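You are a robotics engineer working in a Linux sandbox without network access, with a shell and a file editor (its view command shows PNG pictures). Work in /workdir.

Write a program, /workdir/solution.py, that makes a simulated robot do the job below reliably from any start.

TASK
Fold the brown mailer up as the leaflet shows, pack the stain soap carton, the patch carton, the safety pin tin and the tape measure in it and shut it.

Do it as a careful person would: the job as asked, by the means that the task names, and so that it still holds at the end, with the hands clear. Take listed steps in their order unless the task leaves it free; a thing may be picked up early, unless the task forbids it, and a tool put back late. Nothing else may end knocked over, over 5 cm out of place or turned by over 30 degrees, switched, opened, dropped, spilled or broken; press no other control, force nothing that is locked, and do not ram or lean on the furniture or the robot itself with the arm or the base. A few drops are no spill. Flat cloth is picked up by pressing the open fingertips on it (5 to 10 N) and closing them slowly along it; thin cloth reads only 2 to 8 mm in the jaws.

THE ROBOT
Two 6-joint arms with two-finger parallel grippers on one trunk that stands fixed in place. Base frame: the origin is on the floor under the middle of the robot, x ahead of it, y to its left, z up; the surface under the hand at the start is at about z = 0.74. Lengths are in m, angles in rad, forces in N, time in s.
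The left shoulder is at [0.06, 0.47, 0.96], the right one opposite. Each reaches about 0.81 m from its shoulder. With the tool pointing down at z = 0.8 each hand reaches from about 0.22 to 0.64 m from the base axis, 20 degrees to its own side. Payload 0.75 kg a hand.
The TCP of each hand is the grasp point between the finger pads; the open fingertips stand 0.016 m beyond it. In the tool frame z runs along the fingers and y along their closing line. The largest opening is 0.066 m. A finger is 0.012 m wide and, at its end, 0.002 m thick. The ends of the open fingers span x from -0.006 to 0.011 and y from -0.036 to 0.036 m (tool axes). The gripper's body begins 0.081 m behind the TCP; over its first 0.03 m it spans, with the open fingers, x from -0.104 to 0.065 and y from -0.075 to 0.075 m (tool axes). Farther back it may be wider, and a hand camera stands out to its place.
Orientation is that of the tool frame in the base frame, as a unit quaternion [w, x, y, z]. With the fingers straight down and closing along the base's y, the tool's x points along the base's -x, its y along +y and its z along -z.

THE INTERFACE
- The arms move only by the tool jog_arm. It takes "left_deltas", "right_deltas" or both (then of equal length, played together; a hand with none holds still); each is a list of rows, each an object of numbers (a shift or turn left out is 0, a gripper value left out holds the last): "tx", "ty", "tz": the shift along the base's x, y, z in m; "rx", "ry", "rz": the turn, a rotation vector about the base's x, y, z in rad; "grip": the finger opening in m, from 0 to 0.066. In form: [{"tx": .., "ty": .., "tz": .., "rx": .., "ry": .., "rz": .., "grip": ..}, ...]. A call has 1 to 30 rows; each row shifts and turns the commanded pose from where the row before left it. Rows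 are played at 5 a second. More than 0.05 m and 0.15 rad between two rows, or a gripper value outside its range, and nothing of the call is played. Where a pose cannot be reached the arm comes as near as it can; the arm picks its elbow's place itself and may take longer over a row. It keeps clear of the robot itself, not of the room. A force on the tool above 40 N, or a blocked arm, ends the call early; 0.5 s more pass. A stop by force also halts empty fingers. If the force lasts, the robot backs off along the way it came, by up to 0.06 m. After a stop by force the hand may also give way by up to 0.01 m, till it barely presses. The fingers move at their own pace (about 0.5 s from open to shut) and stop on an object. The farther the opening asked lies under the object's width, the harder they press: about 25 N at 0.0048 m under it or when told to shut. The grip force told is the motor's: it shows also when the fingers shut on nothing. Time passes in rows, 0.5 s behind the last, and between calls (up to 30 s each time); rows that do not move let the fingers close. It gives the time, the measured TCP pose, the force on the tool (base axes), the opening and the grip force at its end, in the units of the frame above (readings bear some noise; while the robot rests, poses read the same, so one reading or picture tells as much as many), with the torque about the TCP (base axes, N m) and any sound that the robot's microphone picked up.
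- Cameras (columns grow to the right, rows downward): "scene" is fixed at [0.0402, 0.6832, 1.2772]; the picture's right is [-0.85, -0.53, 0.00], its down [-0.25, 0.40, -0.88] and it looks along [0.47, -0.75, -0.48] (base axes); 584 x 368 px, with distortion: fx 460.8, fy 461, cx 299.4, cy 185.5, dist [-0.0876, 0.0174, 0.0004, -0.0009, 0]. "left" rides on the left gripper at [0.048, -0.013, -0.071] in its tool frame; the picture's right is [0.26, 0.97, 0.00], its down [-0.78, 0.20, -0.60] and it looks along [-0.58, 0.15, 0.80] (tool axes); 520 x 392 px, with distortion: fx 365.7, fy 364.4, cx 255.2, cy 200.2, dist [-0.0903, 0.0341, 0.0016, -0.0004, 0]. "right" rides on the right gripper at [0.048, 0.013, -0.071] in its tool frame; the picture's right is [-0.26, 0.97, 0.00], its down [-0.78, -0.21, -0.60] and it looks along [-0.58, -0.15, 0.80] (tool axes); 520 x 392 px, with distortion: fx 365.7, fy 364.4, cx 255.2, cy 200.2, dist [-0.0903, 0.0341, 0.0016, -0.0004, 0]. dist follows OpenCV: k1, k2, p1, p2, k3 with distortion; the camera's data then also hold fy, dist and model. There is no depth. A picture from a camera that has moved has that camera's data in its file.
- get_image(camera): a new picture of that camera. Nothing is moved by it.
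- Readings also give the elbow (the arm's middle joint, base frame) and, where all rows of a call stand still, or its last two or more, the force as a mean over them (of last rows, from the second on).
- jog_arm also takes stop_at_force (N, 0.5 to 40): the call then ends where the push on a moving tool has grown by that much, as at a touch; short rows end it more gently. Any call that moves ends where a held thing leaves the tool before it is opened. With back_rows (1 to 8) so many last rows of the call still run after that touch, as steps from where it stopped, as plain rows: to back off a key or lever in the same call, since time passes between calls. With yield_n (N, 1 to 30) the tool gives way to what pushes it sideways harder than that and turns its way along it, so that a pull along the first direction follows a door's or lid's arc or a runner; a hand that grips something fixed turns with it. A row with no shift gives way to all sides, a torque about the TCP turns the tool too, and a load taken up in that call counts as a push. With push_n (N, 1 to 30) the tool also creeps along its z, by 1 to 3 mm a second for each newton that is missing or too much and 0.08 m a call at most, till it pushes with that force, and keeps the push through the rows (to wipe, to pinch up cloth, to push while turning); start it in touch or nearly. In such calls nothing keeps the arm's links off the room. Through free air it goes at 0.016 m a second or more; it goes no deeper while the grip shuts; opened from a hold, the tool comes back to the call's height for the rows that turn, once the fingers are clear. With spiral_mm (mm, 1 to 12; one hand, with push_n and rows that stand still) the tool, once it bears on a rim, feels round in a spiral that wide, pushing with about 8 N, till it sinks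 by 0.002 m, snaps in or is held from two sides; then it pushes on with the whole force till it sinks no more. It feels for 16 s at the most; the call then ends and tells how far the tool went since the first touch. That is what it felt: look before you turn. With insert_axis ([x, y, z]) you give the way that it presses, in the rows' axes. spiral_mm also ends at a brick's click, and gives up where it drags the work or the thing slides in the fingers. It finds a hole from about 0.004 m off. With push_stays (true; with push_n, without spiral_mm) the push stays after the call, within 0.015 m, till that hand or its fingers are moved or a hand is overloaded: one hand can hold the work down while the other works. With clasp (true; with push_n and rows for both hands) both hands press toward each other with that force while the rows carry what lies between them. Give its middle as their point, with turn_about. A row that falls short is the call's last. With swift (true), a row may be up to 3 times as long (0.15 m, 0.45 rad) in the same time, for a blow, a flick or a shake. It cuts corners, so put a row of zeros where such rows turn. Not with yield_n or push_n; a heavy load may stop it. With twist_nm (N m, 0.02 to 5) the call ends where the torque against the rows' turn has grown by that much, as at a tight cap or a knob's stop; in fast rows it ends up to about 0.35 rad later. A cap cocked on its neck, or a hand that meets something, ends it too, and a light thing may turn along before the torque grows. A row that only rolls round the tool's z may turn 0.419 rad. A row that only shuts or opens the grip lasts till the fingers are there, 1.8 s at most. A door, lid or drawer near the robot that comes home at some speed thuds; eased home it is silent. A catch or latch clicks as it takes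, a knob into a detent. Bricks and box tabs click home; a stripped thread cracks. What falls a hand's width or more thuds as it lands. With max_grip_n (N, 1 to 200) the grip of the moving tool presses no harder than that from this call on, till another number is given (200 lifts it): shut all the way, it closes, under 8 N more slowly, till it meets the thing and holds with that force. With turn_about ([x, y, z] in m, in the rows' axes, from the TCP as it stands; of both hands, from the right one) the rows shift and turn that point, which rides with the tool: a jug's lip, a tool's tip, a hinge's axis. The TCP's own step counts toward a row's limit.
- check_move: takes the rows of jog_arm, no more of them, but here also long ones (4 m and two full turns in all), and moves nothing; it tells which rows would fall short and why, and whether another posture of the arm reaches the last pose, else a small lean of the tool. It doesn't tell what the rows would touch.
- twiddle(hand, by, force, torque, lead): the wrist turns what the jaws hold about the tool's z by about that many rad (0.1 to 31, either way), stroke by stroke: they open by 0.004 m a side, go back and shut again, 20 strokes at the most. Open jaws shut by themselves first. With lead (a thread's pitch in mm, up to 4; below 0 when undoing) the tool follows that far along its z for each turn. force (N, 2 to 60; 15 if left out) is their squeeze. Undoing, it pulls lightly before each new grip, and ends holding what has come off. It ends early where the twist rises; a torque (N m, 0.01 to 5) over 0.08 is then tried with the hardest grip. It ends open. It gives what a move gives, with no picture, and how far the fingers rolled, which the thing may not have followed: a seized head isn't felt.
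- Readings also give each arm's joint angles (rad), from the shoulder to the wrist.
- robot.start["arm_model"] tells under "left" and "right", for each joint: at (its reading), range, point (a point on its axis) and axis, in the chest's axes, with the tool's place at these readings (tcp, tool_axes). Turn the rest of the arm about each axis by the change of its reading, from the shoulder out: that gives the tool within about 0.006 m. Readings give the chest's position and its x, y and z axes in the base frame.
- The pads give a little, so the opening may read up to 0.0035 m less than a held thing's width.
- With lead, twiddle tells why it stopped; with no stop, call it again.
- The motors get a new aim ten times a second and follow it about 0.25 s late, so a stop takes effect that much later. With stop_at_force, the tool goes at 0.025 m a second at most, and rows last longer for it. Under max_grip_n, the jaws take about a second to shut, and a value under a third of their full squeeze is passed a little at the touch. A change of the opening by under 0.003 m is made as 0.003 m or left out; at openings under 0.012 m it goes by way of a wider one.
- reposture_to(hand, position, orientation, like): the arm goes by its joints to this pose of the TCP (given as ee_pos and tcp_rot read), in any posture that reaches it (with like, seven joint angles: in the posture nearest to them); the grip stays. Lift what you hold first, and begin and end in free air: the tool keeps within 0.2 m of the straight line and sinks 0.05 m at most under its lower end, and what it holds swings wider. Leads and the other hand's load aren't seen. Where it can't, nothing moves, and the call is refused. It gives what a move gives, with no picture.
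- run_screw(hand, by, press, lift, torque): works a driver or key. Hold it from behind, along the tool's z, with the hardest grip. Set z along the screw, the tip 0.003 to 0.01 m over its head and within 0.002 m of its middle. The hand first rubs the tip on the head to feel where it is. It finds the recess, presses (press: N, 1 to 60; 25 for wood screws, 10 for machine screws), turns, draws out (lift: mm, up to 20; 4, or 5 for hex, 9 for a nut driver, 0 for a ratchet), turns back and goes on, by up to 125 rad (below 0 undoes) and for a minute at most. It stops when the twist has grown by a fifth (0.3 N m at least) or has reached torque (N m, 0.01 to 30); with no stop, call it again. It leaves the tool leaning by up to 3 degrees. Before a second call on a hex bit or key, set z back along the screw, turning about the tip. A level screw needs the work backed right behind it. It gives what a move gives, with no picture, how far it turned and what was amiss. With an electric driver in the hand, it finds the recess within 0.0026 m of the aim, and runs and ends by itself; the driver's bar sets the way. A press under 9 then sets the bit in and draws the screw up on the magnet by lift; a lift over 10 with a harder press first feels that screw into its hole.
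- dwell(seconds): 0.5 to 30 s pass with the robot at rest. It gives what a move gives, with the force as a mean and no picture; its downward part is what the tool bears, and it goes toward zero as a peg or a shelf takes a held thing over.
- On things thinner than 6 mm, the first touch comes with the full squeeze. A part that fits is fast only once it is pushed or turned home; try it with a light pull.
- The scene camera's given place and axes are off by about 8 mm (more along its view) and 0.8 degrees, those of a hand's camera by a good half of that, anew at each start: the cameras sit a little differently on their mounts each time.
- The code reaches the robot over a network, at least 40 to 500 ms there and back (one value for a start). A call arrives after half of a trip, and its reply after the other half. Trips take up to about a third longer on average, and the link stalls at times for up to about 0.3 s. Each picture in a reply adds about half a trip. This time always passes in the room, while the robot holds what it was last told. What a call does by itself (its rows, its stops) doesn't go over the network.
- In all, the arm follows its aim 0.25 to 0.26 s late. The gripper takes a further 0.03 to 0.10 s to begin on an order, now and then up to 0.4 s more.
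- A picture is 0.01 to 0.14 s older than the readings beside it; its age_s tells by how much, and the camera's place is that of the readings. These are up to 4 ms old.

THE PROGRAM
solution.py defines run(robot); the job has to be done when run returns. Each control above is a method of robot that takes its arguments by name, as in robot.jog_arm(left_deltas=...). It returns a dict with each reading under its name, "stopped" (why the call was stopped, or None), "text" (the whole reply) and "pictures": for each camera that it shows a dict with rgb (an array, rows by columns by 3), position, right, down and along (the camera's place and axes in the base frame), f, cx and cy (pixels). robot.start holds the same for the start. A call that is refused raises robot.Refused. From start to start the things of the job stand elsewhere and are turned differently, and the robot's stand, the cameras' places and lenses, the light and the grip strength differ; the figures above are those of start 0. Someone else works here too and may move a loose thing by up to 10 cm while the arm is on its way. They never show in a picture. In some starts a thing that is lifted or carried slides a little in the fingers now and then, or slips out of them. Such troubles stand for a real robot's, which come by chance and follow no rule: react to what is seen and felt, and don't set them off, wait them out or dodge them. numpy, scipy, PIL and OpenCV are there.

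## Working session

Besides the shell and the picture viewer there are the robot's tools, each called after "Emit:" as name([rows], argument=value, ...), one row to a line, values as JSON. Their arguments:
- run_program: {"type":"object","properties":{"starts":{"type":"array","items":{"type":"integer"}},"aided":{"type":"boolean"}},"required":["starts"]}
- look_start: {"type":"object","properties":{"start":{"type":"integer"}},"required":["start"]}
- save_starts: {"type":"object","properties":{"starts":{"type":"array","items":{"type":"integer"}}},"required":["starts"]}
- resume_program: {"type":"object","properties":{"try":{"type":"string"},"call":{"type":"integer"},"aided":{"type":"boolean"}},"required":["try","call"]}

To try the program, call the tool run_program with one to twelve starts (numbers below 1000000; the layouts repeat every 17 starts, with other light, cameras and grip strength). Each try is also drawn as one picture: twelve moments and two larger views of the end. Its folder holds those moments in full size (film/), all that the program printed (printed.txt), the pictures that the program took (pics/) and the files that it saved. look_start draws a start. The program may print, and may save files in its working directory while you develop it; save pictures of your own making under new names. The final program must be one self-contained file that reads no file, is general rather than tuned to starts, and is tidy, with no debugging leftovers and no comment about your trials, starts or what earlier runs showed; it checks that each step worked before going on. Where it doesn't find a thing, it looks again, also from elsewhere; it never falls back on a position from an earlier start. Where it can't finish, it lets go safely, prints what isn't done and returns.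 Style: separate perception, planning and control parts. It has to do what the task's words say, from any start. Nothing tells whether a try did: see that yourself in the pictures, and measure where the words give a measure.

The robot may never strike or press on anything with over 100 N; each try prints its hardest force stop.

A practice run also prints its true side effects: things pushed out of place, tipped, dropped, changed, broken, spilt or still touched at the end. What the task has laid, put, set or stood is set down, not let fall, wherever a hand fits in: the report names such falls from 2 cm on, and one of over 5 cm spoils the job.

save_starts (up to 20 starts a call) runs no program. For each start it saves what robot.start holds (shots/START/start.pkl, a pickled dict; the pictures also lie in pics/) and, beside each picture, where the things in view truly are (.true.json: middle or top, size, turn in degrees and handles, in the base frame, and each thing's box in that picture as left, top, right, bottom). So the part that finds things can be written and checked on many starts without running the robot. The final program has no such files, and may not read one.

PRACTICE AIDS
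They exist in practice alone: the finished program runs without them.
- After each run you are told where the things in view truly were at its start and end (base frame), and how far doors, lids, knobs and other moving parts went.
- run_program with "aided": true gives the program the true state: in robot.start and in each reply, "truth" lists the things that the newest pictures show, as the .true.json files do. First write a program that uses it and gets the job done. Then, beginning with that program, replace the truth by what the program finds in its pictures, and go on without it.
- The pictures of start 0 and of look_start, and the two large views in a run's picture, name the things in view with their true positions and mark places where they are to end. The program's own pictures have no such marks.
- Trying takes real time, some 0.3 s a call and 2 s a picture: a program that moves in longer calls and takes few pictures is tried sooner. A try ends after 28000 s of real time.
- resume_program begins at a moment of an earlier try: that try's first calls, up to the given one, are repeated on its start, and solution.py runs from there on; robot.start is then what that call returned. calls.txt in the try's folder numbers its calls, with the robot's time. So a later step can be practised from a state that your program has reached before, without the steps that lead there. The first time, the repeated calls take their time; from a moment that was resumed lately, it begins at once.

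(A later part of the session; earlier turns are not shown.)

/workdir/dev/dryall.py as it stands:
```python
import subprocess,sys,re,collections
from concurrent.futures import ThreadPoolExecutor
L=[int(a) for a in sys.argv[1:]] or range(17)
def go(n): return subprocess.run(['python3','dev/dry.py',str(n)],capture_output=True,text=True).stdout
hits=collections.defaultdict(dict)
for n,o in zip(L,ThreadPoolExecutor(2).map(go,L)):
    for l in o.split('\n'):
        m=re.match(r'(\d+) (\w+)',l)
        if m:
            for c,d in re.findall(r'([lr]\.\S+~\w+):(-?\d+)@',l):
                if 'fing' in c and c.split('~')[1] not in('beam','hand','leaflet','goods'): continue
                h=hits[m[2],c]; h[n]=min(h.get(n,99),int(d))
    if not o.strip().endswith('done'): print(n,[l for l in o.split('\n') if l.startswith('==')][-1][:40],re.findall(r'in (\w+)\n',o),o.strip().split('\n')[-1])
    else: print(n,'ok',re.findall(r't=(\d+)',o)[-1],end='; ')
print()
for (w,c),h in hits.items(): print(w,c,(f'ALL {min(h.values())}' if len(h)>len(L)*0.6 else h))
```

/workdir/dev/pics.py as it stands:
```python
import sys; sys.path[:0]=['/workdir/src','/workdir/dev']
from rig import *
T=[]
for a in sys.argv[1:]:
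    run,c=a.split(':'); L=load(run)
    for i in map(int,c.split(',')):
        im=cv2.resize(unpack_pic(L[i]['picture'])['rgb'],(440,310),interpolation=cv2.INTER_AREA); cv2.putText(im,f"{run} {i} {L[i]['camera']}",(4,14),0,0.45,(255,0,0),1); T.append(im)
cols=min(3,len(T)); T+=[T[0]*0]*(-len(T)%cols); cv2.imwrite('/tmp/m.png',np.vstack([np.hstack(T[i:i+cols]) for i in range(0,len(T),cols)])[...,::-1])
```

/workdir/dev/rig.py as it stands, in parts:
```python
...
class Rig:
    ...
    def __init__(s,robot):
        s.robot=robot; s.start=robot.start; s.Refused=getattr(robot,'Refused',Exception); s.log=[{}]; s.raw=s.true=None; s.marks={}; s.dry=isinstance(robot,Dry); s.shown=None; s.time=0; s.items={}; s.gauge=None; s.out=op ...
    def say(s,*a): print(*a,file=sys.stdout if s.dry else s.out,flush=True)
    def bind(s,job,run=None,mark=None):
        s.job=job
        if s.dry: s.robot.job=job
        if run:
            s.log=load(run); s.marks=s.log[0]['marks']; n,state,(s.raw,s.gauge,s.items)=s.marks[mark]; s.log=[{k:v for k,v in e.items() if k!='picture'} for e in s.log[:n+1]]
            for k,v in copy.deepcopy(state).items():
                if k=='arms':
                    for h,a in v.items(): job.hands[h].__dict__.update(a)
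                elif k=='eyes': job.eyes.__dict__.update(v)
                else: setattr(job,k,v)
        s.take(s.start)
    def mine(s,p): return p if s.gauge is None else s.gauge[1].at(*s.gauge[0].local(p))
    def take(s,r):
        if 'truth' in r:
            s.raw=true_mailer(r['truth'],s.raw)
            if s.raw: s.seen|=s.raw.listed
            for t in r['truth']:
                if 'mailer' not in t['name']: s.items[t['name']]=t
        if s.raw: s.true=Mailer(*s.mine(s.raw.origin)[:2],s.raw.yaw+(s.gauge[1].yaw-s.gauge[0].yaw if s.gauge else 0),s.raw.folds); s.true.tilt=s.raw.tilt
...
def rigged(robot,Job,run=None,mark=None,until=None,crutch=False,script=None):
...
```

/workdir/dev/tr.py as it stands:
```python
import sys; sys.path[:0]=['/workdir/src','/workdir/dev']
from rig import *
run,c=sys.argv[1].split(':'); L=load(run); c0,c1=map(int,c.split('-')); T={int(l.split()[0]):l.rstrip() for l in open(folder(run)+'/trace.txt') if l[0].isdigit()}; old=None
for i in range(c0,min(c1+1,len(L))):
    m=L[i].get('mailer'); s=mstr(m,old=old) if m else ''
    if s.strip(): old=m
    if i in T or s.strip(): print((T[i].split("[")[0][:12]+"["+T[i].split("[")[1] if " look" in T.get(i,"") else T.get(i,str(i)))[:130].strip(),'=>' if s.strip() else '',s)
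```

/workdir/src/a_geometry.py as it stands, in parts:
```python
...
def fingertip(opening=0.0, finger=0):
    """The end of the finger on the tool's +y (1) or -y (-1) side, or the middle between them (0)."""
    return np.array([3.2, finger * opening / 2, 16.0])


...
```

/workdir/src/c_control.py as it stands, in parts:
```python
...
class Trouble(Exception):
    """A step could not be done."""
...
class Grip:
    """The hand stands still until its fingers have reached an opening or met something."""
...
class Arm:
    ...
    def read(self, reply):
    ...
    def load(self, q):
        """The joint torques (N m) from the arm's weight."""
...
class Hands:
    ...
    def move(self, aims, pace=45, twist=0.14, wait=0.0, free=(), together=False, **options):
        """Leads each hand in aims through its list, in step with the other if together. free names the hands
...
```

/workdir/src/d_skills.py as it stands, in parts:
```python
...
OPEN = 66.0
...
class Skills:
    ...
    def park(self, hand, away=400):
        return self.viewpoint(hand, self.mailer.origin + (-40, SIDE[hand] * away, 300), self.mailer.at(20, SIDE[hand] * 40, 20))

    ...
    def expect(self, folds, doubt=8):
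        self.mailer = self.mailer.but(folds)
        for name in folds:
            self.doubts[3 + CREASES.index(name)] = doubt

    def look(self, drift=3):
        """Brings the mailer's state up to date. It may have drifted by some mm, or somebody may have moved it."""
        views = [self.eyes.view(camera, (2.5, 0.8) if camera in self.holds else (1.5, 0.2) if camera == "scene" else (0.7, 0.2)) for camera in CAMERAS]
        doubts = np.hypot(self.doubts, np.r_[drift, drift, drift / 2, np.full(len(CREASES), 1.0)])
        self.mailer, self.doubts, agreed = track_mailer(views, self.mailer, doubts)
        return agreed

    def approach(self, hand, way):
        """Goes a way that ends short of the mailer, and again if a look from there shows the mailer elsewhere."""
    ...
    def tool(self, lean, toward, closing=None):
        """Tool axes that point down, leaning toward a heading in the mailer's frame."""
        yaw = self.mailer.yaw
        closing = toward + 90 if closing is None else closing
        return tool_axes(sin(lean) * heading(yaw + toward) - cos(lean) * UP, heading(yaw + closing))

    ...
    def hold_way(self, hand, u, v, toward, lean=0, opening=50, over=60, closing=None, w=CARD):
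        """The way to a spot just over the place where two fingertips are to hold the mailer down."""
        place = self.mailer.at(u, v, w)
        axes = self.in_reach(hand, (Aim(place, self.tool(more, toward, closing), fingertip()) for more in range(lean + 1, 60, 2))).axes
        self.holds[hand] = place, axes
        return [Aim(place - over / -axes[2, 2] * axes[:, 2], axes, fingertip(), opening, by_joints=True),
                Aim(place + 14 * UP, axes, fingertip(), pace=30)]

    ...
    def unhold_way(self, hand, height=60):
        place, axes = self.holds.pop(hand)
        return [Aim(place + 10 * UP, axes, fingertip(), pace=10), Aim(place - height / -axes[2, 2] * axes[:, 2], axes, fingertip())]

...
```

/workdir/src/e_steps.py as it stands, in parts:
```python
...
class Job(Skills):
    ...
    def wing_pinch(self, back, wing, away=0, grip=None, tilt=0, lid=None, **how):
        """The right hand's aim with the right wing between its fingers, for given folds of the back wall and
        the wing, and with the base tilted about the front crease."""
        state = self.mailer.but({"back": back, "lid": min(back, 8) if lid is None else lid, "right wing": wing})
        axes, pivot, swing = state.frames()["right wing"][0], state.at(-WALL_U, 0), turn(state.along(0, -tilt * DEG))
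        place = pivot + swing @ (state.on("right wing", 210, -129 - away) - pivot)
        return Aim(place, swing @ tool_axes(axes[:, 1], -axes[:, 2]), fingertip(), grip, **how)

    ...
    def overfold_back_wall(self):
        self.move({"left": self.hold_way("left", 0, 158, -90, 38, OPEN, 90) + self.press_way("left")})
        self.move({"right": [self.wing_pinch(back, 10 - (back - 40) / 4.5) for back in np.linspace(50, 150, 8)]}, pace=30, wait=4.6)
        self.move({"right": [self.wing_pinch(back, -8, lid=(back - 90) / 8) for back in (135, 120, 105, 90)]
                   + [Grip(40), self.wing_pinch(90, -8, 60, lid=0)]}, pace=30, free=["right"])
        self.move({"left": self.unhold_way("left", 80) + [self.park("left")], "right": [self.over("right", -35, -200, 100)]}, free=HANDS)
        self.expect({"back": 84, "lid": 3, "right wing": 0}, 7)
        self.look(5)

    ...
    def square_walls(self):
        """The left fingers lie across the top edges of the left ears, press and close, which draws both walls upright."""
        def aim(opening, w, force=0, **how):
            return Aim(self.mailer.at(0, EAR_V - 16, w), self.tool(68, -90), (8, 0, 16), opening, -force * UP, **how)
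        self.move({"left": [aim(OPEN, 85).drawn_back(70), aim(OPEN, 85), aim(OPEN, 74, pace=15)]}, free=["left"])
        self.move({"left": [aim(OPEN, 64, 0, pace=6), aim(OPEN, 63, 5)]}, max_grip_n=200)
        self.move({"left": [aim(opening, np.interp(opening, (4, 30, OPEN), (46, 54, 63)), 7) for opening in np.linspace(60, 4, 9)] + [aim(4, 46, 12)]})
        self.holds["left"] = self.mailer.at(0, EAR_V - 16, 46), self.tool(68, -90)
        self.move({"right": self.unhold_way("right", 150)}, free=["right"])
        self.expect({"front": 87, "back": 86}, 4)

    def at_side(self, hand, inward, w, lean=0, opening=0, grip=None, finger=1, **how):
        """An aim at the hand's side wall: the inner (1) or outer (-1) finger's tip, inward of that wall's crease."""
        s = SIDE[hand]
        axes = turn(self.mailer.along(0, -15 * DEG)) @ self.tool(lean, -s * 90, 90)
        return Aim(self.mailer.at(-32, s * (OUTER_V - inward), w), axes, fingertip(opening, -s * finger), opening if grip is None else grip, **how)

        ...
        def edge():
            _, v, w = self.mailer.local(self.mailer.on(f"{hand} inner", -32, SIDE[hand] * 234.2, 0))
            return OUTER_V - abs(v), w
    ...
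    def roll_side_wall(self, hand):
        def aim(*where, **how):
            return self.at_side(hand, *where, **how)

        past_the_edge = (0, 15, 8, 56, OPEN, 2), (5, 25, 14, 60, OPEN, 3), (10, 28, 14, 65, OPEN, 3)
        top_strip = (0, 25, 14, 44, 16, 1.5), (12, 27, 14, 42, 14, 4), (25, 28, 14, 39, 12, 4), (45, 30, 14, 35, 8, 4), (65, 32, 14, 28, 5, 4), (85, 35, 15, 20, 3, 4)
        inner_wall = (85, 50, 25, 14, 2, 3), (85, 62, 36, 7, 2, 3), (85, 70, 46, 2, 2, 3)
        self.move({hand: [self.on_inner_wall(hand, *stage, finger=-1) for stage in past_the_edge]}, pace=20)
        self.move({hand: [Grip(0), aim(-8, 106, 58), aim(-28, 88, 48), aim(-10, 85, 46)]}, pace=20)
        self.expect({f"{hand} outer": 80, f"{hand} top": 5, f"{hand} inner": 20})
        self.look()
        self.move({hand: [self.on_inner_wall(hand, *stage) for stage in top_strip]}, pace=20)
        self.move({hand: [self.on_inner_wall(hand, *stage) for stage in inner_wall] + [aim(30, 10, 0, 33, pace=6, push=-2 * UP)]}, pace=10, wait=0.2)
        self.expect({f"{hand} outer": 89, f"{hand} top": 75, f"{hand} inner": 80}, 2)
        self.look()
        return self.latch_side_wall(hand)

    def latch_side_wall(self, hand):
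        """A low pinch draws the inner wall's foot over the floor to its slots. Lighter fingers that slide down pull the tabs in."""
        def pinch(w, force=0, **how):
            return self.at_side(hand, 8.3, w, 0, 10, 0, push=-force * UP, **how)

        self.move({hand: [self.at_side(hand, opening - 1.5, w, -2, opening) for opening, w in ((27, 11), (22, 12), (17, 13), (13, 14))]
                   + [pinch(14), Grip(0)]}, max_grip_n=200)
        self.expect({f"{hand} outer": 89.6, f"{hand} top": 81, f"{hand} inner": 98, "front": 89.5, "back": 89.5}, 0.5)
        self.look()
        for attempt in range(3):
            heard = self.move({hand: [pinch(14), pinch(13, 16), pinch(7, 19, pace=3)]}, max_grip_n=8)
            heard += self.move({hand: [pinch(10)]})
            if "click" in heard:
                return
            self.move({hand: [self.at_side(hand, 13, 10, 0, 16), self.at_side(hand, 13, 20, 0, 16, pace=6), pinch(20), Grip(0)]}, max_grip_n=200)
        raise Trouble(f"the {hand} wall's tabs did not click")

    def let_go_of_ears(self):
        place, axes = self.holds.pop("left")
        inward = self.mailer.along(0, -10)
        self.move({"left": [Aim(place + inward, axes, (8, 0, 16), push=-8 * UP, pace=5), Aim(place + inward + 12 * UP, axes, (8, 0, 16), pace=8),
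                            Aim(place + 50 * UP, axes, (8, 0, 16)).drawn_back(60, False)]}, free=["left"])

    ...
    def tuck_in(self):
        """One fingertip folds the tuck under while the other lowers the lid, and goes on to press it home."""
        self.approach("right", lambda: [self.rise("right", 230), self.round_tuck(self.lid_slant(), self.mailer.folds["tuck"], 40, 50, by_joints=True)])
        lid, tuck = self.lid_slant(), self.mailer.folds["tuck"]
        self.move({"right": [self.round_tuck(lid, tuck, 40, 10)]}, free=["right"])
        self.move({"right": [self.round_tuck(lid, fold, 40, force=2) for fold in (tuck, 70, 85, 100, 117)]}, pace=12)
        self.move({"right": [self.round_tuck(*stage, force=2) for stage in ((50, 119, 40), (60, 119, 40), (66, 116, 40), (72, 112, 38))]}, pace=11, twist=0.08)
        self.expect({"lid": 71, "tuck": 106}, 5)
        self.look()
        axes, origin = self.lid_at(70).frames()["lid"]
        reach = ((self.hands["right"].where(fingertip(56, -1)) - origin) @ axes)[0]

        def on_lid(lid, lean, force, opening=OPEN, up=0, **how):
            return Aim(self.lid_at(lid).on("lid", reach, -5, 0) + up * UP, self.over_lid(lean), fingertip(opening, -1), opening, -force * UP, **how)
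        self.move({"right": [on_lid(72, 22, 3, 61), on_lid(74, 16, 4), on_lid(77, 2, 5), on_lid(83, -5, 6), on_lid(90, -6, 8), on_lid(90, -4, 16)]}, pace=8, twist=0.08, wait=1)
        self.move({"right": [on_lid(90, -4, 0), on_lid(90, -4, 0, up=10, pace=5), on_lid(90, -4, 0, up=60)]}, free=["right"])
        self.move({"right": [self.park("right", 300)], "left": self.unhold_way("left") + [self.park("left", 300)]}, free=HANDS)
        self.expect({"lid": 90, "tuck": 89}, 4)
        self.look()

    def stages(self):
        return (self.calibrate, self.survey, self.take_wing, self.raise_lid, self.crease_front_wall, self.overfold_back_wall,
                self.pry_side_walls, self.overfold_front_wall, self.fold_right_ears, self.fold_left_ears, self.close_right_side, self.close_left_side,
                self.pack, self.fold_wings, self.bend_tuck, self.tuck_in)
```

```bash
cd /workdir && python dev/view.py 63.3 341,345,346 "((200,25),(-90,3))" 1.3; ls runs/063_start3 runs/063_start3/film
```

```text
341 l.fing-1~L:6 l.fing+1~T:6 l.fing+1~lfe:1 l.fing-1~lo:-2 l.fing+1~lo:-1 l.fing-1~lt:-2 l.fing+1~lt:-1 l.fing-1~li:0 l.fing+1~li:-1 l.fing-1~lw:1 l.fing+1~lw:-1 r.fing-1~L:-0 r.fing+1~T:0
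345 l.fing-1~L:1 l.fing+1~L:2 l.fing+1~T:5 l.fing+1~lfe:1 l.fing-1~lo:-2 l.fing+1~lo:-1 l.fing-1~lt:-2 l.fing+1~lt:-1 l.fing-1~li:0 l.fing+1~li:-1 l.fing-1~lw:1 l.fing+1~lw:-1 r.fing-1~L:1 r.fing+1~L:3 r.fing+1~T:3
346 l.fing-1~L:1 l.fing+1~L:2 l.fing+1~T:5 l.fing+1~lfe:1 l.fing-1~lo:-2 l.fing+1~lo:-1 l.fing-1~lt:-2 l.fing+1~lt:-1 l.fing-1~li:0 l.fing+1~li:-0 l.fing-1~lw:1 l.fing+1~lw:-1
runs/063_start3:
calls.txt
film
film.png
log.pkl
pics
printed.txt
solution.py
trace.txt

runs/063_start3/film:
00_0s.png
01_51s.png
02_113s.png
03_164s.png
04_222s.png
05_286s.png
06_332s.png
07_352s.png
08_384s.png
09_448s.png
10_526s.png
11_550s.png
```

View /tmp/m.png

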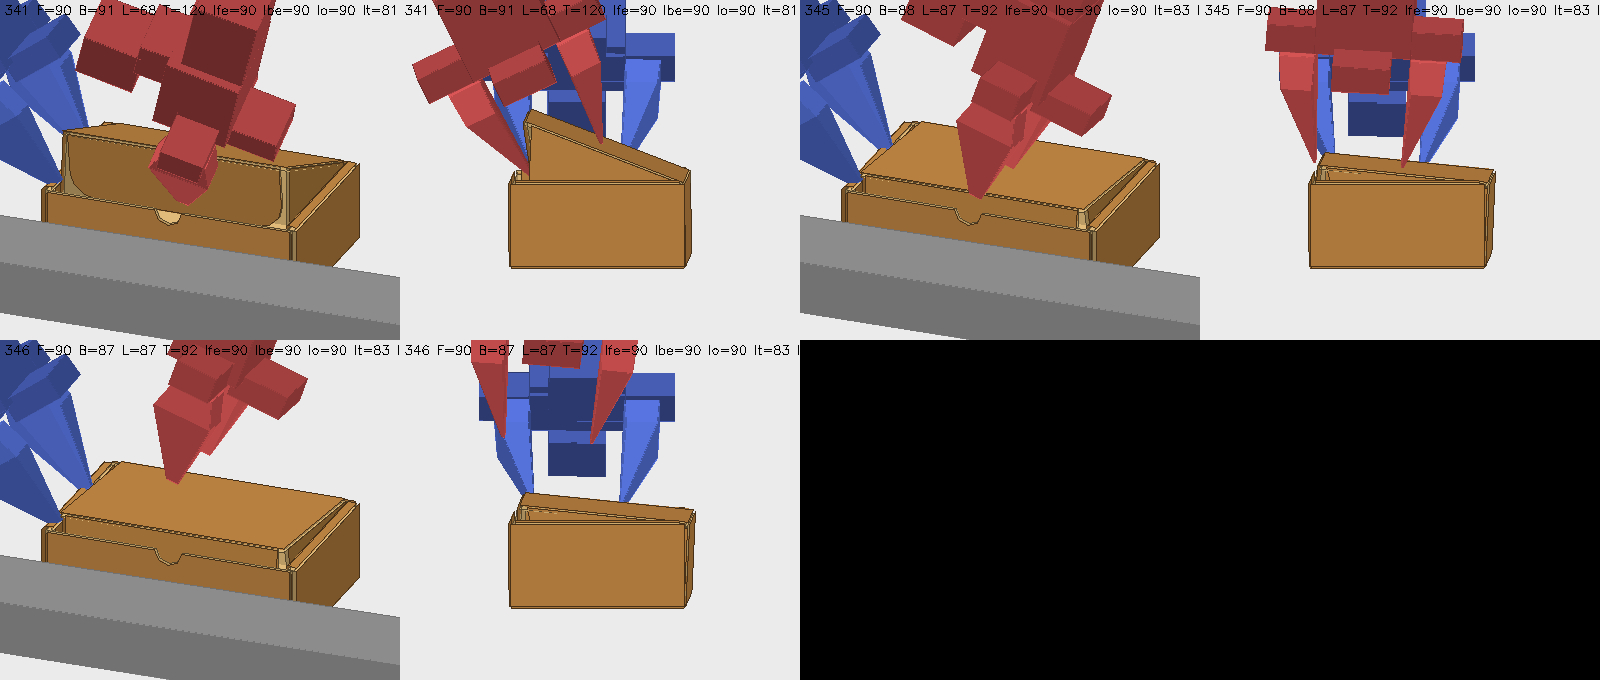

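```bash
cd /workdir && python dev/pics.py 63.3:342,343,344,349,350,351; cat runs/063_start3/printed.txt | tail -5; python dev/tr.py 60:174-215 | tail -22
```

```text
doneTraceback (most recent call last):
  File "/workdir/dev/tr.py", line 3, in <module>
    run,c=sys.argv[1].split(':'); L=load(run); c0,c1=map(int,c.split('-')); T={int(l.split()[0]):l.rstrip() for l in open(folder(run)+'/trace.txt') if l[0].isdigit()}; old=None
                                                                                                                     ~~~~^^^^^^^^^^^^^^^^^^^^^^^^^^
FileNotFoundError: [Errno 2] No such file or directory: '/workdir/runs/060_start0/trace.txt'
```

View /tmp/m.png

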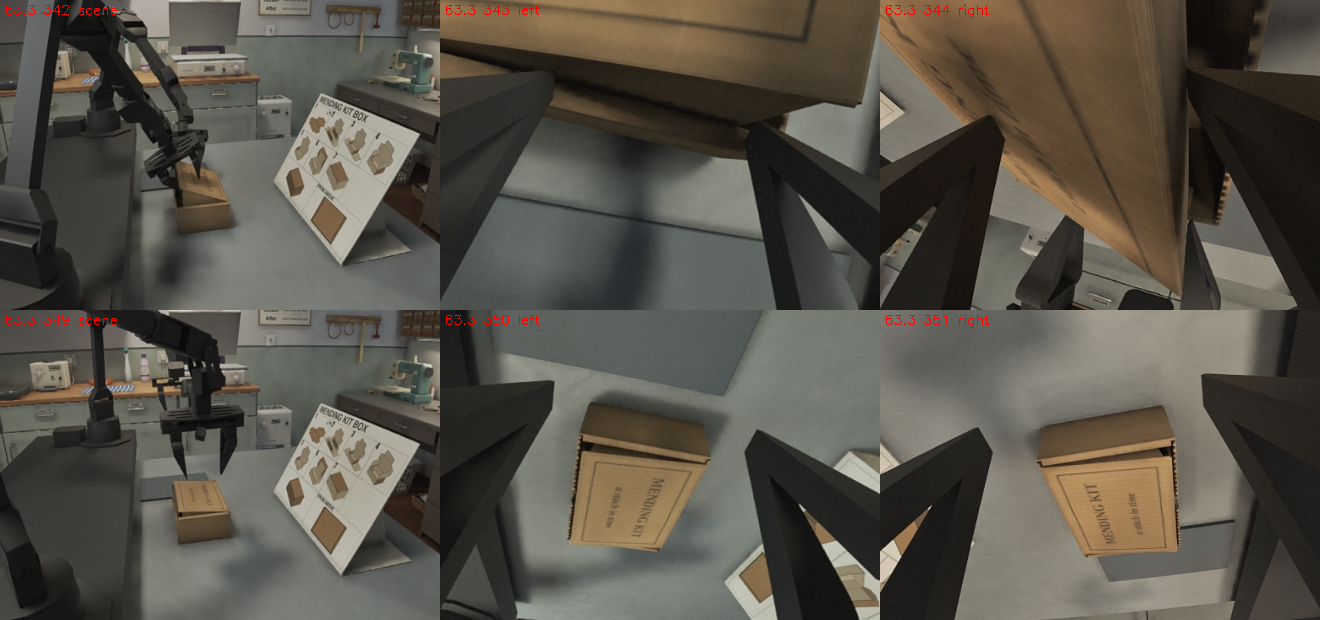

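```bash
cd /workdir && grep -h -o "^[0-9]* [a-z_]* .*heard.*" runs/06*/trace.txt | cut -c1-140; python dev/tr.py 63.3:206-236; python dev/tr.py 63.10:196-226 | cut -c1-170
```

```text
223 latch_side_ R -33,-98,18 e-1,2,-2 F3,3,-5 o8  heard: click, click 
201 latch_side_ R -31,-99,9 e1,1,2 F1,-2,21 o9 g9  heard: click, click 
235 latch_side_ L -32,100,8 e1,0,1 F-1,3,21 o9 g8  heard: click, click 
201 latch_side_ R -32,-101,8 e0,-1,1 F0,-1,21 o9 g8  heard: click, click 
206 => @377,-198,0.3 F=87 B=90 L=4 lfe=87 lbe=80 lt=3 li=18 lw=6 rfe=90 rbe=90 ro=90 rt=81 ri=100 rw=2
207   look @[267 0.95] d-0,-3,0.5 dlfe=4 dlbe=5 dlt=-4 drt=-11 dri=11 CRUTCH  
208 scoop_side_ L -51,252,75 e1,-0,-1 F3,-3,-2 o66 => lt=1
210 => lt=-0
211   look @[283 0.95] d-2,-0,-0.2 dli=-3  
212 scoop_side_ L -39,212,22 e-2,-1,1 F-2,3,2 o66  
213 scoop_side_ L -36,87,85 e3,-0,2 F-0,5,2 o66 => @377,-201,-0.2 B=88 lfe=89 lbe=89 lo=86 li=-0
215 => lo=86
216   look @[260 0.94] d-2,-0,-0.1 dli=12 CRUTCH  
217 slide_to L -41,85,85 e-2,-2,1 F2,-2,-3 o66 | R -32,-101,10 e0,-1,-2 F-2,-4,2 o8 => @374,-146,-0.2 lo=89
220   look @[261 0.98] d-2,-1,0.0  
221 roll_side_w L -35,84,110 e5,3,-2 F0,3,4 o66 => lo=90 lt=10 li=13
222 roll_side_w L -31,115,85 e1,2,-0 F-2,4,1 o0 => @372,-145,0.0 lfe=89 lbe=89 lo=83 lt=3 li=7
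225   look @[281 0.94] dlo=-8 dli=9 CRUTCH  
226 roll_side_w L -27,98,56 e4,3,1 F-0,3,5 o28 g2 => lo=90 lt=92 li=21
227 roll_side_w L -32,89,11 e-0,-1,1 F-2,6,3 o34 g3 => @372,-142,0.2 lt=98 li=58
228 => li=59
230   look @[232 0.95] dlt=-23 dli=21 CRUTCH  
231 latch_side_ L -30,100,12 e2,-0,-2 F3,-7,-2 o8 => @374,-143,-0.2 lo=90 lt=71 li=109
234   look @[242 0.97] d-1,-2,-0.0 dlt=10 dli=-11 CRUTCH  
235 latch_side_ L -32,100,8 e1,0,1 F-1,3,21 o9 g8  heard: click, click => lt=81 li=99
236 latch_side_ L -31,100,9 e1,0,-1 F3,-7,-4 o9 g8  
196 raise_side_ R -38,-86,85 e1,1,1 F2,-2,-1 o66 => @394,-240,4.2 F=80 B=88 L=4 lfe=87 lbe=86 li=19 lw=1 rfe=89 rbe=89 ro=87 rt=-1 ri=16
199   look @[230 0.89] dF=6 dlfe=-6 dlbe=-3 drt=4 dri=3 drw=4 CRUTCH  
200 roll_side_w R -40,-83,112 e-1,-2,-1 F-3,-3,1 o66 => rfe=90 ro=90 rt=7 ri=25
201 roll_side_w R -31,-114,86 e1,-1,1 F3,-2,-2 o0 => @393,-239,3.7 rfe=87 rbe=89 ro=78 rt=3 ri=23
204   look @[212 0.92] dro=3 dri=-3  
205 roll_side_w R -28,-94,59 e2,1,4 F1,1,6 o28 g2 => rfe=95 rbe=90 ro=90 rt=57 ri=56
206 roll_side_w R -27,-92,14 e5,-2,4 F1,-6,7 o33 g9 => @393,-241,3.9 F=81 B=90 lfe=86 lbe=85 rfe=89 ro=89 rt=46 ri=110
209   look @[275 0.96] d-0,2,-0.0 drt=29 dri=-30 CRUTCH  
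210 latch_side_ R -31,-99,14 e1,1,0 F5,2,-4 o8 => @393,-240,3.1 tilt1 F=82 lfe=87 lt=-2 ro=90 rt=57 ri=122
211 => tilt1 
212 => tilt1 
213   look @[276 0.94] d-2,-1,0.1 dF=7 drt=24 dri=-24 CRUTCH => tilt1 
214 latch_side_ R -36,-102,4 e-3,-2,-3 F4,0,11 o9 g7 => @390,-242,1.9 lfe=85 lbe=82 lt=0 rt=59 ri=120
215 latch_side_ R -36,-103,7 e-4,-3,-2 F1,-3,-2 o9 g5 => tilt1 lt=-2
216 latch_side_ R -36,-105,17 e-3,-5,-3 F1,-2,-5 o8 => @395,-244,3.0 tilt3 lfe=82 lbe=80 lo=2 lt=-7 rt=58 ri=122
217 latch_side_ R -35,-107,4 e-3,-6,-3 F4,-3,12 o9 g7 => @394,-246,2.4 lfe=79 lbe=77 lo=1 lt=-0 rt=60 ri=120
218 latch_side_ R -36,-107,7 e-4,-7,-3 F0,-2,-5 o9 g6 => tilt1 lt=-2
219 latch_side_ R -36,-107,17 e-3,-7,-3 F0,-1,-4 o8 => @395,-246,2.0 tilt3 lo=3 lt=-9 rt=58 ri=122
220 latch_side_ R -36,-108,4 e-4,-8,-3 F1,-2,14 o9 g9 => @395,-248,1.4 lfe=76 lbe=73 lo=1 lt=0 rt=60 ri=120
221 latch_side_ R -38,-108,6 e-6,-8,-4 F-1,-3,-4 o9 g9 => tilt1 lt=-2
222 latch_side_ L 5,86,46 e4,5,-4 F-1,5,12 o0 | R -36,-107,17 e-4,-7,-3 F2,-3,-4 o8 => @395,-246,1.3 tilt3 lfe=79 lbe=75 lo=3 lt=-9 rt=58 ri=122
```

```bash
cd /workdir && python - <<'EOF'
import re
p='src/e_steps.py'; s=open(p).read()
def rep(a,b):
    global s
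    assert s.count(a)==1,(s.count(a),a)
    s=s.replace(a,b)
# 1 latch
rep('''        self.expect({f"{hand} outer": 89, f"{hand} top": 75, f"{hand} inner": 80}, 2)
''','''        self.expect({f"{hand} outer": 89, f"{hand} top": 94, f"{hand} inner": 62}, 3)
''')
a=s.index('        self.move({hand: [self.at_side(hand, opening - 1.5, w, -2, opening)'); b=s.index('    def let_go_of_ears')
s=s[:a]+'''        heard = self.move({hand: [self.at_side(hand, opening - 1.5, w, -2, opening) for opening, w in ((27, 11), (22, 12), (17, 13), (13, 14))]
                           + [pinch(14), Grip(0)]}, max_grip_n=200)
        self.expect({f"{hand} outer": 89.6, f"{hand} top": 72, f"{hand} inner": 108, "front": 89, "back": 89}, 1)
        self.look()
        for attempt in range(4):
            if attempt and "click" not in heard:
                heard += self.move({hand: [self.at_side(hand, 13, 10, 0, 16), self.at_side(hand, 13, 20, 0, 16, pace=6), pinch(20), Grip(0)]}, max_grip_n=200)
            if "click" not in heard:
                heard += self.move({hand: [pinch(14), pinch(13, 16), pinch(7, 19, pace=3)]}, max_grip_n=8)
                heard += self.move({hand: [pinch(10)]})
        if "click" not in heard:
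            raise Trouble(f"the {hand} wall's tabs did not click")
        self.expect({f"{hand} top": 81, f"{hand} inner": 99}, 0.5)

'''+s[b:]
# 2 square walls
rep('''            return Aim(self.mailer.at(0, EAR_V - 16, w), self.tool(68, -90), (8, 0, 16), opening, -force * UP, **how)''',
    '''            return Aim(self.mailer.at(0, EAR_V - 38, w), self.tool(68, -90), (8, 0, 16), opening, -force * UP, **how)''')
rep('''np.interp(opening, (4, 30, OPEN), (46, 54, 63)), 7) for opening in np.linspace(60, 4, 9)] + [aim(4, 46, 12)]})
        self.holds["left"] = self.mailer.at(0, EAR_V - 16, 46), self.tool(68, -90)''',
'''np.interp(opening, (4, 30, OPEN), (46, 54, 63)), 7) for opening in np.linspace(60, 6, 9)] + [aim(6, 46, 12)]})
        self.holds["left"] = self.mailer.at(0, EAR_V - 38, 46), self.tool(68, -90)''')
# 3 overfold back
rep('''self.hold_way("left", 0, 158, -90, 38, OPEN, 90)''','''self.hold_way("left", -30, 160, -90, 45, 36, 90)''')
rep('''        self.move({"right": [self.wing_pinch(back, -8, lid=(back - 90) / 8) for back in (135, 120, 105, 90)]
                   + [Grip(40), self.wing_pinch(90, -8, 60, lid=0)]}, pace=30, free=["right"])''',
'''        self.move({"right": [self.wing_pinch(back, -8, lid=lid) for back, lid in ((135, 5), (120, 2), (105, -4), (92, -15))]}, pace=30, wait=0.4)
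        self.move({"right": [self.wing_pinch(88, -8, lid=-5), Grip(40), self.wing_pinch(88, -8, 60, lid=-5)]}, pace=30, free=["right"])''')
rep('''self.expect({"back": 84, "lid": 3, "right wing": 0}, 7)''','''self.expect({"back": 84, "lid": -2, "right wing": 0}, 7)''')
# 4 tuck in
rep('''        self.expect({"lid": 71, "tuck": 106}, 5)''','''        self.expect({"lid": 69, "tuck": 116}, 5)''')
rep('''        self.move({"right": [self.park("right", 300)], "left": self.unhold_way("left") + [self.park("left", 300)]}, free=HANDS)
        self.expect({"lid": 90, "tuck": 89}, 4)
        self.look()
''','''        self.move({"left": self.unhold_way("left") + [self.park("left", 300)]}, free=["left"])
        self.expect({"back": 89, "lid": 87, "tuck": 91}, 3)

    def press_shut(self):
        """Both right fingertips press the lid home, just behind its front edge."""
        def aim(w, force=0, **how):
            return Aim(self.mailer.at(-50, 0, w), self.tool(10, 90, 90), fingertip(), OPEN, -force * UP, **how)
        self.approach("right", lambda: [aim(125, by_joints=True)])
        self.move({"right": [aim(85, pace=20), aim(72, 4, pace=5), aim(66, 10, pace=3), aim(66, 22)]}, wait=1.2)
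        self.move({"right": [aim(66), aim(76, pace=5), aim(125)]}, free=["right"])
        self.move({"right": [self.park("right", 300)]}, free=["right"])
        self.expect({"back": 90, "lid": 89, "tuck": 90}, 3)
        self.look()
''')
rep('self.bend_tuck, self.tuck_in)','self.bend_tuck, self.tuck_in, self.press_shut)')
open(p,'w').write(s)
EOF
python dev/dryall.py 0 1 3 4 10 | cut -c1-200
cat > solution.py <<'EOF'
import sys; sys.path[:0]=['/workdir/src','/workdir/dev']
from rig import *
from e_steps import *
def run(robot): rigged(robot,Job,crutch=True,run='63.3',mark='bend_tuck')
EOF
grep "==" runs/063_start3/trace.txt | cut -c1-50
```

```text
0 ok 81; 1 ok 81; 3 ok 81; 4 ok 81; 10 ok 81; 
pry_once r.d405~rw ALL 2
pry_once r.d405~L ALL 4
pry_once r.d405~lw ALL 2
overfold_fr l.rail~lw ALL 4
fold_ears r.d405~rw ALL 3
fold_ears r.rail~rw ALL -3
fold_ears l.d405~lw ALL 3
fold_ears l.rail~lw ALL -2
raise_side_ l.rail~lw ALL 1
raise_side_ r.cam~ri ALL 2
roll_side_w l.rail~lw ALL 1
roll_side_w r.cam~ri ALL 2
roll_side_w r.rail~ri ALL -12
roll_side_w r.body~ri ALL -25
roll_side_w r.d405~ri ALL -4
latch_side_ l.rail~lw ALL 1
let_go_of_e l.rail~lw ALL -7
roll_side_w l.cam~li ALL 2
roll_side_w l.rail~li ALL -12
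roll_side_w l.body~li ALL -25
roll_side_w l.d405~li ALL -4
tuck_in r.cam~L ALL -5
tuck_in r.cam~T ALL -11
tuck_in r.rail~T ALL -11
tuck_in r.body~T ALL -11
tuck_in r.cam~rw ALL 3
take l.d405~beam ALL 9
slide_to r.d405~rw {4: 1}
raise_lid l.rail~beam {10: 8}
slide_to l.rail~li {10: -11}
slide_to l.body~li {10: -10}
slide_to l.cam~li {10: -2}
== calibrate: call 39 t=57 @235,-176,-3.9 
== survey: call 41 t=68 @235,-176,-3.9 
== take_wing: call 59 t=96 @234,-174,-3.8 F=1 L=-1
== raise_lid: call 71 t=113 @380,-199,2.8 B=38 L=3
== crease_front_wall: call 79 t=126 @380,-195,3.1 
== overfold_back_wall: call 87 t=149 @379,-191,3.4
== pry_side_walls: call 114 t=182 @377,-193,2.6 F=
== overfold_front_wall: call 122 t=202 @377,-194,2
== fold_right_ears: call 154 t=249 @383,-195,6.7 F
== fold_left_ears: call 173 t=285 @392,-198,1.6 F=
== close_right_side: call 203 t=326 @388,-193,0.1 
== close_left_side: call 238 t=363 @374,-143,-0.2 
== pack: call 308 t=464 @347,-47,-0.8 F=89 B=89 L=
== fold_wings: call 314 t=474 @355,-45,-1.0 F=89 B
== bend_tuck: call 334 t=520 @358,-44,-1.0 F=89 B=
== tuck_in: call 351 t=549 @356,-43,-1.2 F=90 B=88
```

Emit:
resume_program(try="063_start3", call=334, aided=true)

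```text
start 3: the program crashed; ended at 520 s after 0 calls; force stops 0; side effects: kit mailer left dust is still touched; kit mailer left roll is still touched; picture: runs/064_start3/film.png
truly, at the start (base frame, m): brown mailer middle [0.238, -0.177, 0.741], turned -94.0 degrees; stain soap carton middle [0.253, 0.232, 0.757], turned 0.0 degrees; brown mailer inside top [0.242, -0.178, 0.743], turned -94.0 degrees; patch carton middle [0.375, 0.148, 0.756], turned 0.0 degrees; safety pin tin middle [0.253, 0.148, 0.757], turned -90.0 degrees; tape measure middle [0.377, 0.232, 0.756], turned 0.0 degrees; brown mailer left outer wall middle [0.247, -0.043, 0.741], turned to 0.0 degrees (shut 90.0, open 0.0); brown mailer left back ear middle [0.343, -0.054, 0.741], turned to 0.0 degrees (shut 90.0, open 0.0); brown mailer left wall top middle [0.249, -0.008, 0.741], turned to 0.0 degrees (shut 90.0, open 0.0); brown mailer back wall middle [0.336, -0.184, 0.741], turned to -0.0 degrees (shut 90.0, open 0.0); brown mailer left inner wall middle [0.251, 0.026, 0.741], turned to 0.0 degrees (shut 90.0, open 0.0); brown mailer left front ear middle [0.15, -0.042, 0.741], turned to -0.0 degrees (shut 90.0, open 0.0); goods board middle [0.315, 0.19, 0.744], turned -90.0 degrees; brown mailer front wall middle [0.14, -0.171, 0.741], turned to 0.0 degrees (shut 90.0, open 0.0); brown mailer left lid wing middle [0.441, -0.075, 0.741], turned to 0.0 degrees (shut 90.0, open 0.0); brown mailer lid middle [0.432, -0.19, 0.741], turned to 0.0 degrees (shut 90.0, open 0.0)
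truly, at the end (base frame, m): brown mailer middle [0.361, -0.045, 0.742], turned -91.0 degrees; stain soap carton middle [0.36, -0.05, 0.752], turned -1.0 degrees; brown mailer inside top [0.365, -0.045, 0.743], turned -91.0 degrees; patch carton middle [0.363, 0.006, 0.751], turned -2.0 degrees; safety pin tin middle [0.332, -0.101, 0.752], turned -90.0 degrees; tape measure middle [0.39, -0.102, 0.752], turned -1.0 degrees; brown mailer left wall top middle [0.362, 0.056, 0.805], turned to 81.1 degrees (shut 90.0, open 0.0); brown mailer left lid wing middle [0.376, 0.048, 0.853], turned to 86.7 degrees (shut 90.0, open 0.0); brown mailer left inner wall middle [0.362, 0.052, 0.775], turned to 98.2 degrees (shut 90.0, open 0.0); brown mailer left back ear middle [0.398, 0.055, 0.771], turned to 89.6 degrees (shut 90.0, open 0.0); brown mailer right lid wing middle [0.374, -0.14, 0.853], turned to 82.8 degrees (shut 90.0, open 0.0); brown mailer right wall top middle [0.359, -0.145, 0.805], turned to 80.9 degrees (shut 90.0, open 0.0); brown mailer front wall middle [0.294, -0.044, 0.773], turned to 89.4 degrees (shut 90.0, open 0.0); brown mailer lid middle [0.397, -0.045, 0.862], turned to 26.1 degrees (shut 90.0, open 0.0); brown mailer right outer wall middle [0.359, -0.148, 0.773], turned to 89.6 degrees (shut 90.0, open 0.0); brown mailer right inner wall middle [0.36, -0.141, 0.775], turned to 98.4 degrees (shut 90.0, open 0.0)
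truly, parts that move: brown mailer left outer wall turns from 90 (shut) to 0 (open) degrees: 0 at the start, 0 to 90.4 on the way, 89.6 at the end; brown mailer left back ear turns from 90 (shut) to 0 (open) degrees: 0 at the start, -16.8 to 145.8 on the way, 89.6 at the end; brown mailer left wall top turns from 90 (shut) to 0 (open) degrees: 0 at the start, -0.1 to 98.1 on the way, 81.1 at the end; brown mailer back wall turns from 90 (shut) to 0 (open) degrees: -0 at the start, -0 to 91.2 on the way, 91.2 at the end; brown mailer left inner wall turns from 90 (shut) to 0 (open) degrees: 0 at the start, -0.1 to 108.9 on the way, 98.2 at the end; brown mailer left front ear turns from 90 (shut) to 0 (open) degrees: -0 at the start, -2.7 to 157.4 on the way, 89.6 at the end; brown mailer front wall turns from 90 (shut) to 0 (open) degrees: 0 at the start, 0 to 135.8 on the way, 89.4 at the end; brown mailer left lid wing turns from 90 (shut) to 0 (open) degrees: 0 at the start, -7.9 to 95.6 on the way, 86.7 at the end
Traceback (most recent call last):
  File "solution.py", line 4, in run
    def run(robot): rigged(robot,Job,crutch=True,run='63.3',mark='bend_tuck')
                    ~~~~~~^^^^^^^^^^^^^^^^^^^^^^^^^^^^^^^^^^^^^^^^^^^^^^^^^^^
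  File "/workdir/dev/rig.py", line 93, in rigged
    rig=Rig(robot); job=Job(rig); rig.bind(job,run,mark); job.rig=rig; track=b_perception.track_mailer
                        ~~~^^^^^
  File "/workdir/src/e_steps.py", line 13, in __init__
    super().__init__(robot)
    ~~~~~~~~~~~~~~~~^^^^^^^
  File "/workdir/src/d_skills.py", line 25, in __init__
    self.eyes = Eyes(robot, self.hands.arms)
                ~~~~^^^^^^^^^^^^^^^^^^^^^^^^
  File "/workdir/src/b_perception.py", line 294, in __init__
    self.mounts, self.scene = {hand: np.zeros(6) for hand in HANDS}, stated_pose(robot.start["pictures"]["scene"])
                                                                                 ~~~~~~~~~~~~~~~~~~~~~~~^^^^^^^^^
KeyError: 'scene'
```

```bash
cd /workdir && python - <<'EOF'
p='dev/rig.py'; s=open(p).read()
s=s.replace("""s.robot=robot; s.start=robot.start; s.Refused""","""s.robot=robot; s.start=dict(robot.start); s.start['pictures']=pickle.load(open('/workdir/shots/0/start.pkl','rb'))['pictures']|s.start.get('pictures',{}); s.Refused""")
s=s.replace("""        s.take(s.start)
""","""        s.take(s.start)
        if run and 'left_ee_pos' not in s.robot.start: pass
""")
s=s.replace("""s.start=dict(robot.start);""","""s.start=pickle.load(open('/workdir/shots/0/start.pkl','rb'))|robot.start;""").replace("""        if run and 'left_ee_pos' not in s.robot.start: pass
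""","")
open(p,'w').write(s)
EOF
grep -n "s.start=" dev/rig.py | cut -c1-250; python dev/tr.py 63.3:79-87
```

```text
12:    def __init__(s,n=0): s.n=n; s.start=pickle.load(open(f'/workdir/shots/{n}/start.pkl','rb')); s.time=0
42:        s.robot=robot; s.start=pickle.load(open('/workdir/shots/0/start.pkl','rb'))|robot.start; s.start['pictures']=pickle.load(open('/workdir/shots/0/start.pkl','rb'))['pictures']|s.start.get('pictures',{}); s.Refused=getattr(robot,'Refused',Exc
79   look @3[327 0.92] d-1,-3,-0.2 => @381,-192,3.3 F=23 B=38 L=1 lbe=1 rw=11
80 overfold_ba L -1,158,4 e-1,-0,1 F-1,3,22 o66  
81 overfold_ba R -55,-136,74 F0,-9,5 o2 => @356,-193,1.6 F=29 B=147 L=-110 lbe=-17 lw=-8 rw=-5
82 overfold_ba R -55,-136,74 e4,-8,2 F0,-8,5 o2 => @363,-193,2.1 F=27 B=141 L=-163
83 overfold_ba R 79,-191,145 e-1,-3,-0 F-4,2,2 o40 => @381,-192,3.4 F=23 B=80 L=4 lbe=-6 lw=4 rbe=-1 rw=2
84 overfold_ba L -8,332,228 e3,-1,-1 F-0,-1,-2 o66 | R -35,-199,100 e0,1,-0 F4,1,-0 o40 => @380,-191,3.6 
87   look @3[471 0.95] dlbe=3  
```

Emit:
resume_program(try="063_start3", call=334, aided=true)

```text
start 3: the program ran to its end; ended at 564 s after 24 calls; force stops 0; side effects: none; picture: runs/065_start3/film.png
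truly, at the start (base frame, m): brown mailer middle [0.238, -0.177, 0.741], turned -94.0 degrees; stain soap carton middle [0.253, 0.232, 0.757], turned 0.0 degrees; brown mailer inside top [0.242, -0.178, 0.743], turned -94.0 degrees; patch carton middle [0.375, 0.148, 0.756], turned 0.0 degrees; safety pin tin middle [0.253, 0.148, 0.757], turned -90.0 degrees; tape measure middle [0.377, 0.232, 0.756], turned 0.0 degrees; brown mailer left outer wall middle [0.247, -0.043, 0.741], turned to 0.0 degrees (shut 90.0, open 0.0); brown mailer left back ear middle [0.343, -0.054, 0.741], turned to 0.0 degrees (shut 90.0, open 0.0); brown mailer left wall top middle [0.249, -0.008, 0.741], turned to 0.0 degrees (shut 90.0, open 0.0); brown mailer back wall middle [0.336, -0.184, 0.741], turned to -0.0 degrees (shut 90.0, open 0.0); brown mailer left inner wall middle [0.251, 0.026, 0.741], turned to 0.0 degrees (shut 90.0, open 0.0); brown mailer left front ear middle [0.15, -0.042, 0.741], turned to -0.0 degrees (shut 90.0, open 0.0); goods board middle [0.315, 0.19, 0.744], turned -90.0 degrees; brown mailer front wall middle [0.14, -0.171, 0.741], turned to 0.0 degrees (shut 90.0, open 0.0); brown mailer left lid wing middle [0.441, -0.075, 0.741], turned to 0.0 degrees (shut 90.0, open 0.0); brown mailer lid middle [0.432, -0.19, 0.741], turned to 0.0 degrees (shut 90.0, open 0.0)
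truly, at the end (base frame, m): brown mailer right wall top middle [0.358, -0.145, 0.805], turned to 80.9 degrees (shut 90.0, open 0.0); brown mailer left wall top middle [0.361, 0.056, 0.805], turned to 82.8 degrees (shut 90.0, open 0.0); goods board middle [0.315, 0.19, 0.744], turned -90.0 degrees; brown mailer right outer wall middle [0.358, -0.148, 0.773], turned to 89.6 degrees (shut 90.0, open 0.0); brown mailer right lid wing middle [0.358, -0.137, 0.779], turned to 89.0 degrees (shut 90.0, open 0.0); brown mailer left outer wall middle [0.361, 0.059, 0.773], turned to 89.6 degrees (shut 90.0, open 0.0); brown mailer right inner wall middle [0.358, -0.141, 0.775], turned to 98.4 degrees (shut 90.0, open 0.0); brown mailer left lid wing middle [0.361, 0.048, 0.779], turned to 88.5 degrees (shut 90.0, open 0.0); brown mailer left inner wall middle [0.361, 0.052, 0.774], turned to 97.0 degrees (shut 90.0, open 0.0); brown mailer lid middle [0.36, -0.044, 0.802], turned to 91.4 degrees (shut 90.0, open 0.0); brown mailer front wall middle [0.293, -0.043, 0.773], turned to 89.5 degrees (shut 90.0, open 0.0); brown mailer tuck flap middle [0.296, -0.044, 0.772], turned to 88.1 degrees (shut 90.0, open 0.0); brown mailer back wall middle [0.426, -0.045, 0.773], turned to 90.6 degrees (shut 90.0, open 0.0); mailer leaflet middle [0.725, -0.144, 0.873], turned -90.0 degrees
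truly, parts that move: brown mailer left outer wall turns from 90 (shut) to 0 (open) degrees: 0 at the start, 0 to 89.6 on the way, 89.6 at the end; brown mailer left back ear turns from 90 (shut) to 0 (open) degrees: 0 at the start, 0 to 89.6 on the way, 89.6 at the end; brown mailer left wall top turns from 90 (shut) to 0 (open) degrees: 0 at the start, 0 to 82.9 on the way, 82.8 at the end; brown mailer back wall turns from 90 (shut) to 0 (open) degrees: -0 at the start, -0 to 91.2 on the way, 90.6 at the end; brown mailer left inner wall turns from 90 (shut) to 0 (open) degrees: 0 at the start, 0 to 98.2 on the way, 97 at the end; brown mailer left front ear turns from 90 (shut) to 0 (open) degrees: -0 at the start, -0 to 89.6 on the way, 89.6 at the end; brown mailer front wall turns from 90 (shut) to 0 (open) degrees: 0 at the start, 0 to 89.5 on the way, 89.5 at the end; brown mailer left lid wing turns from 90 (shut) to 0 (open) degrees: 0 at the start, 0 to 88.5 on the way, 88.5 at the end
done
```

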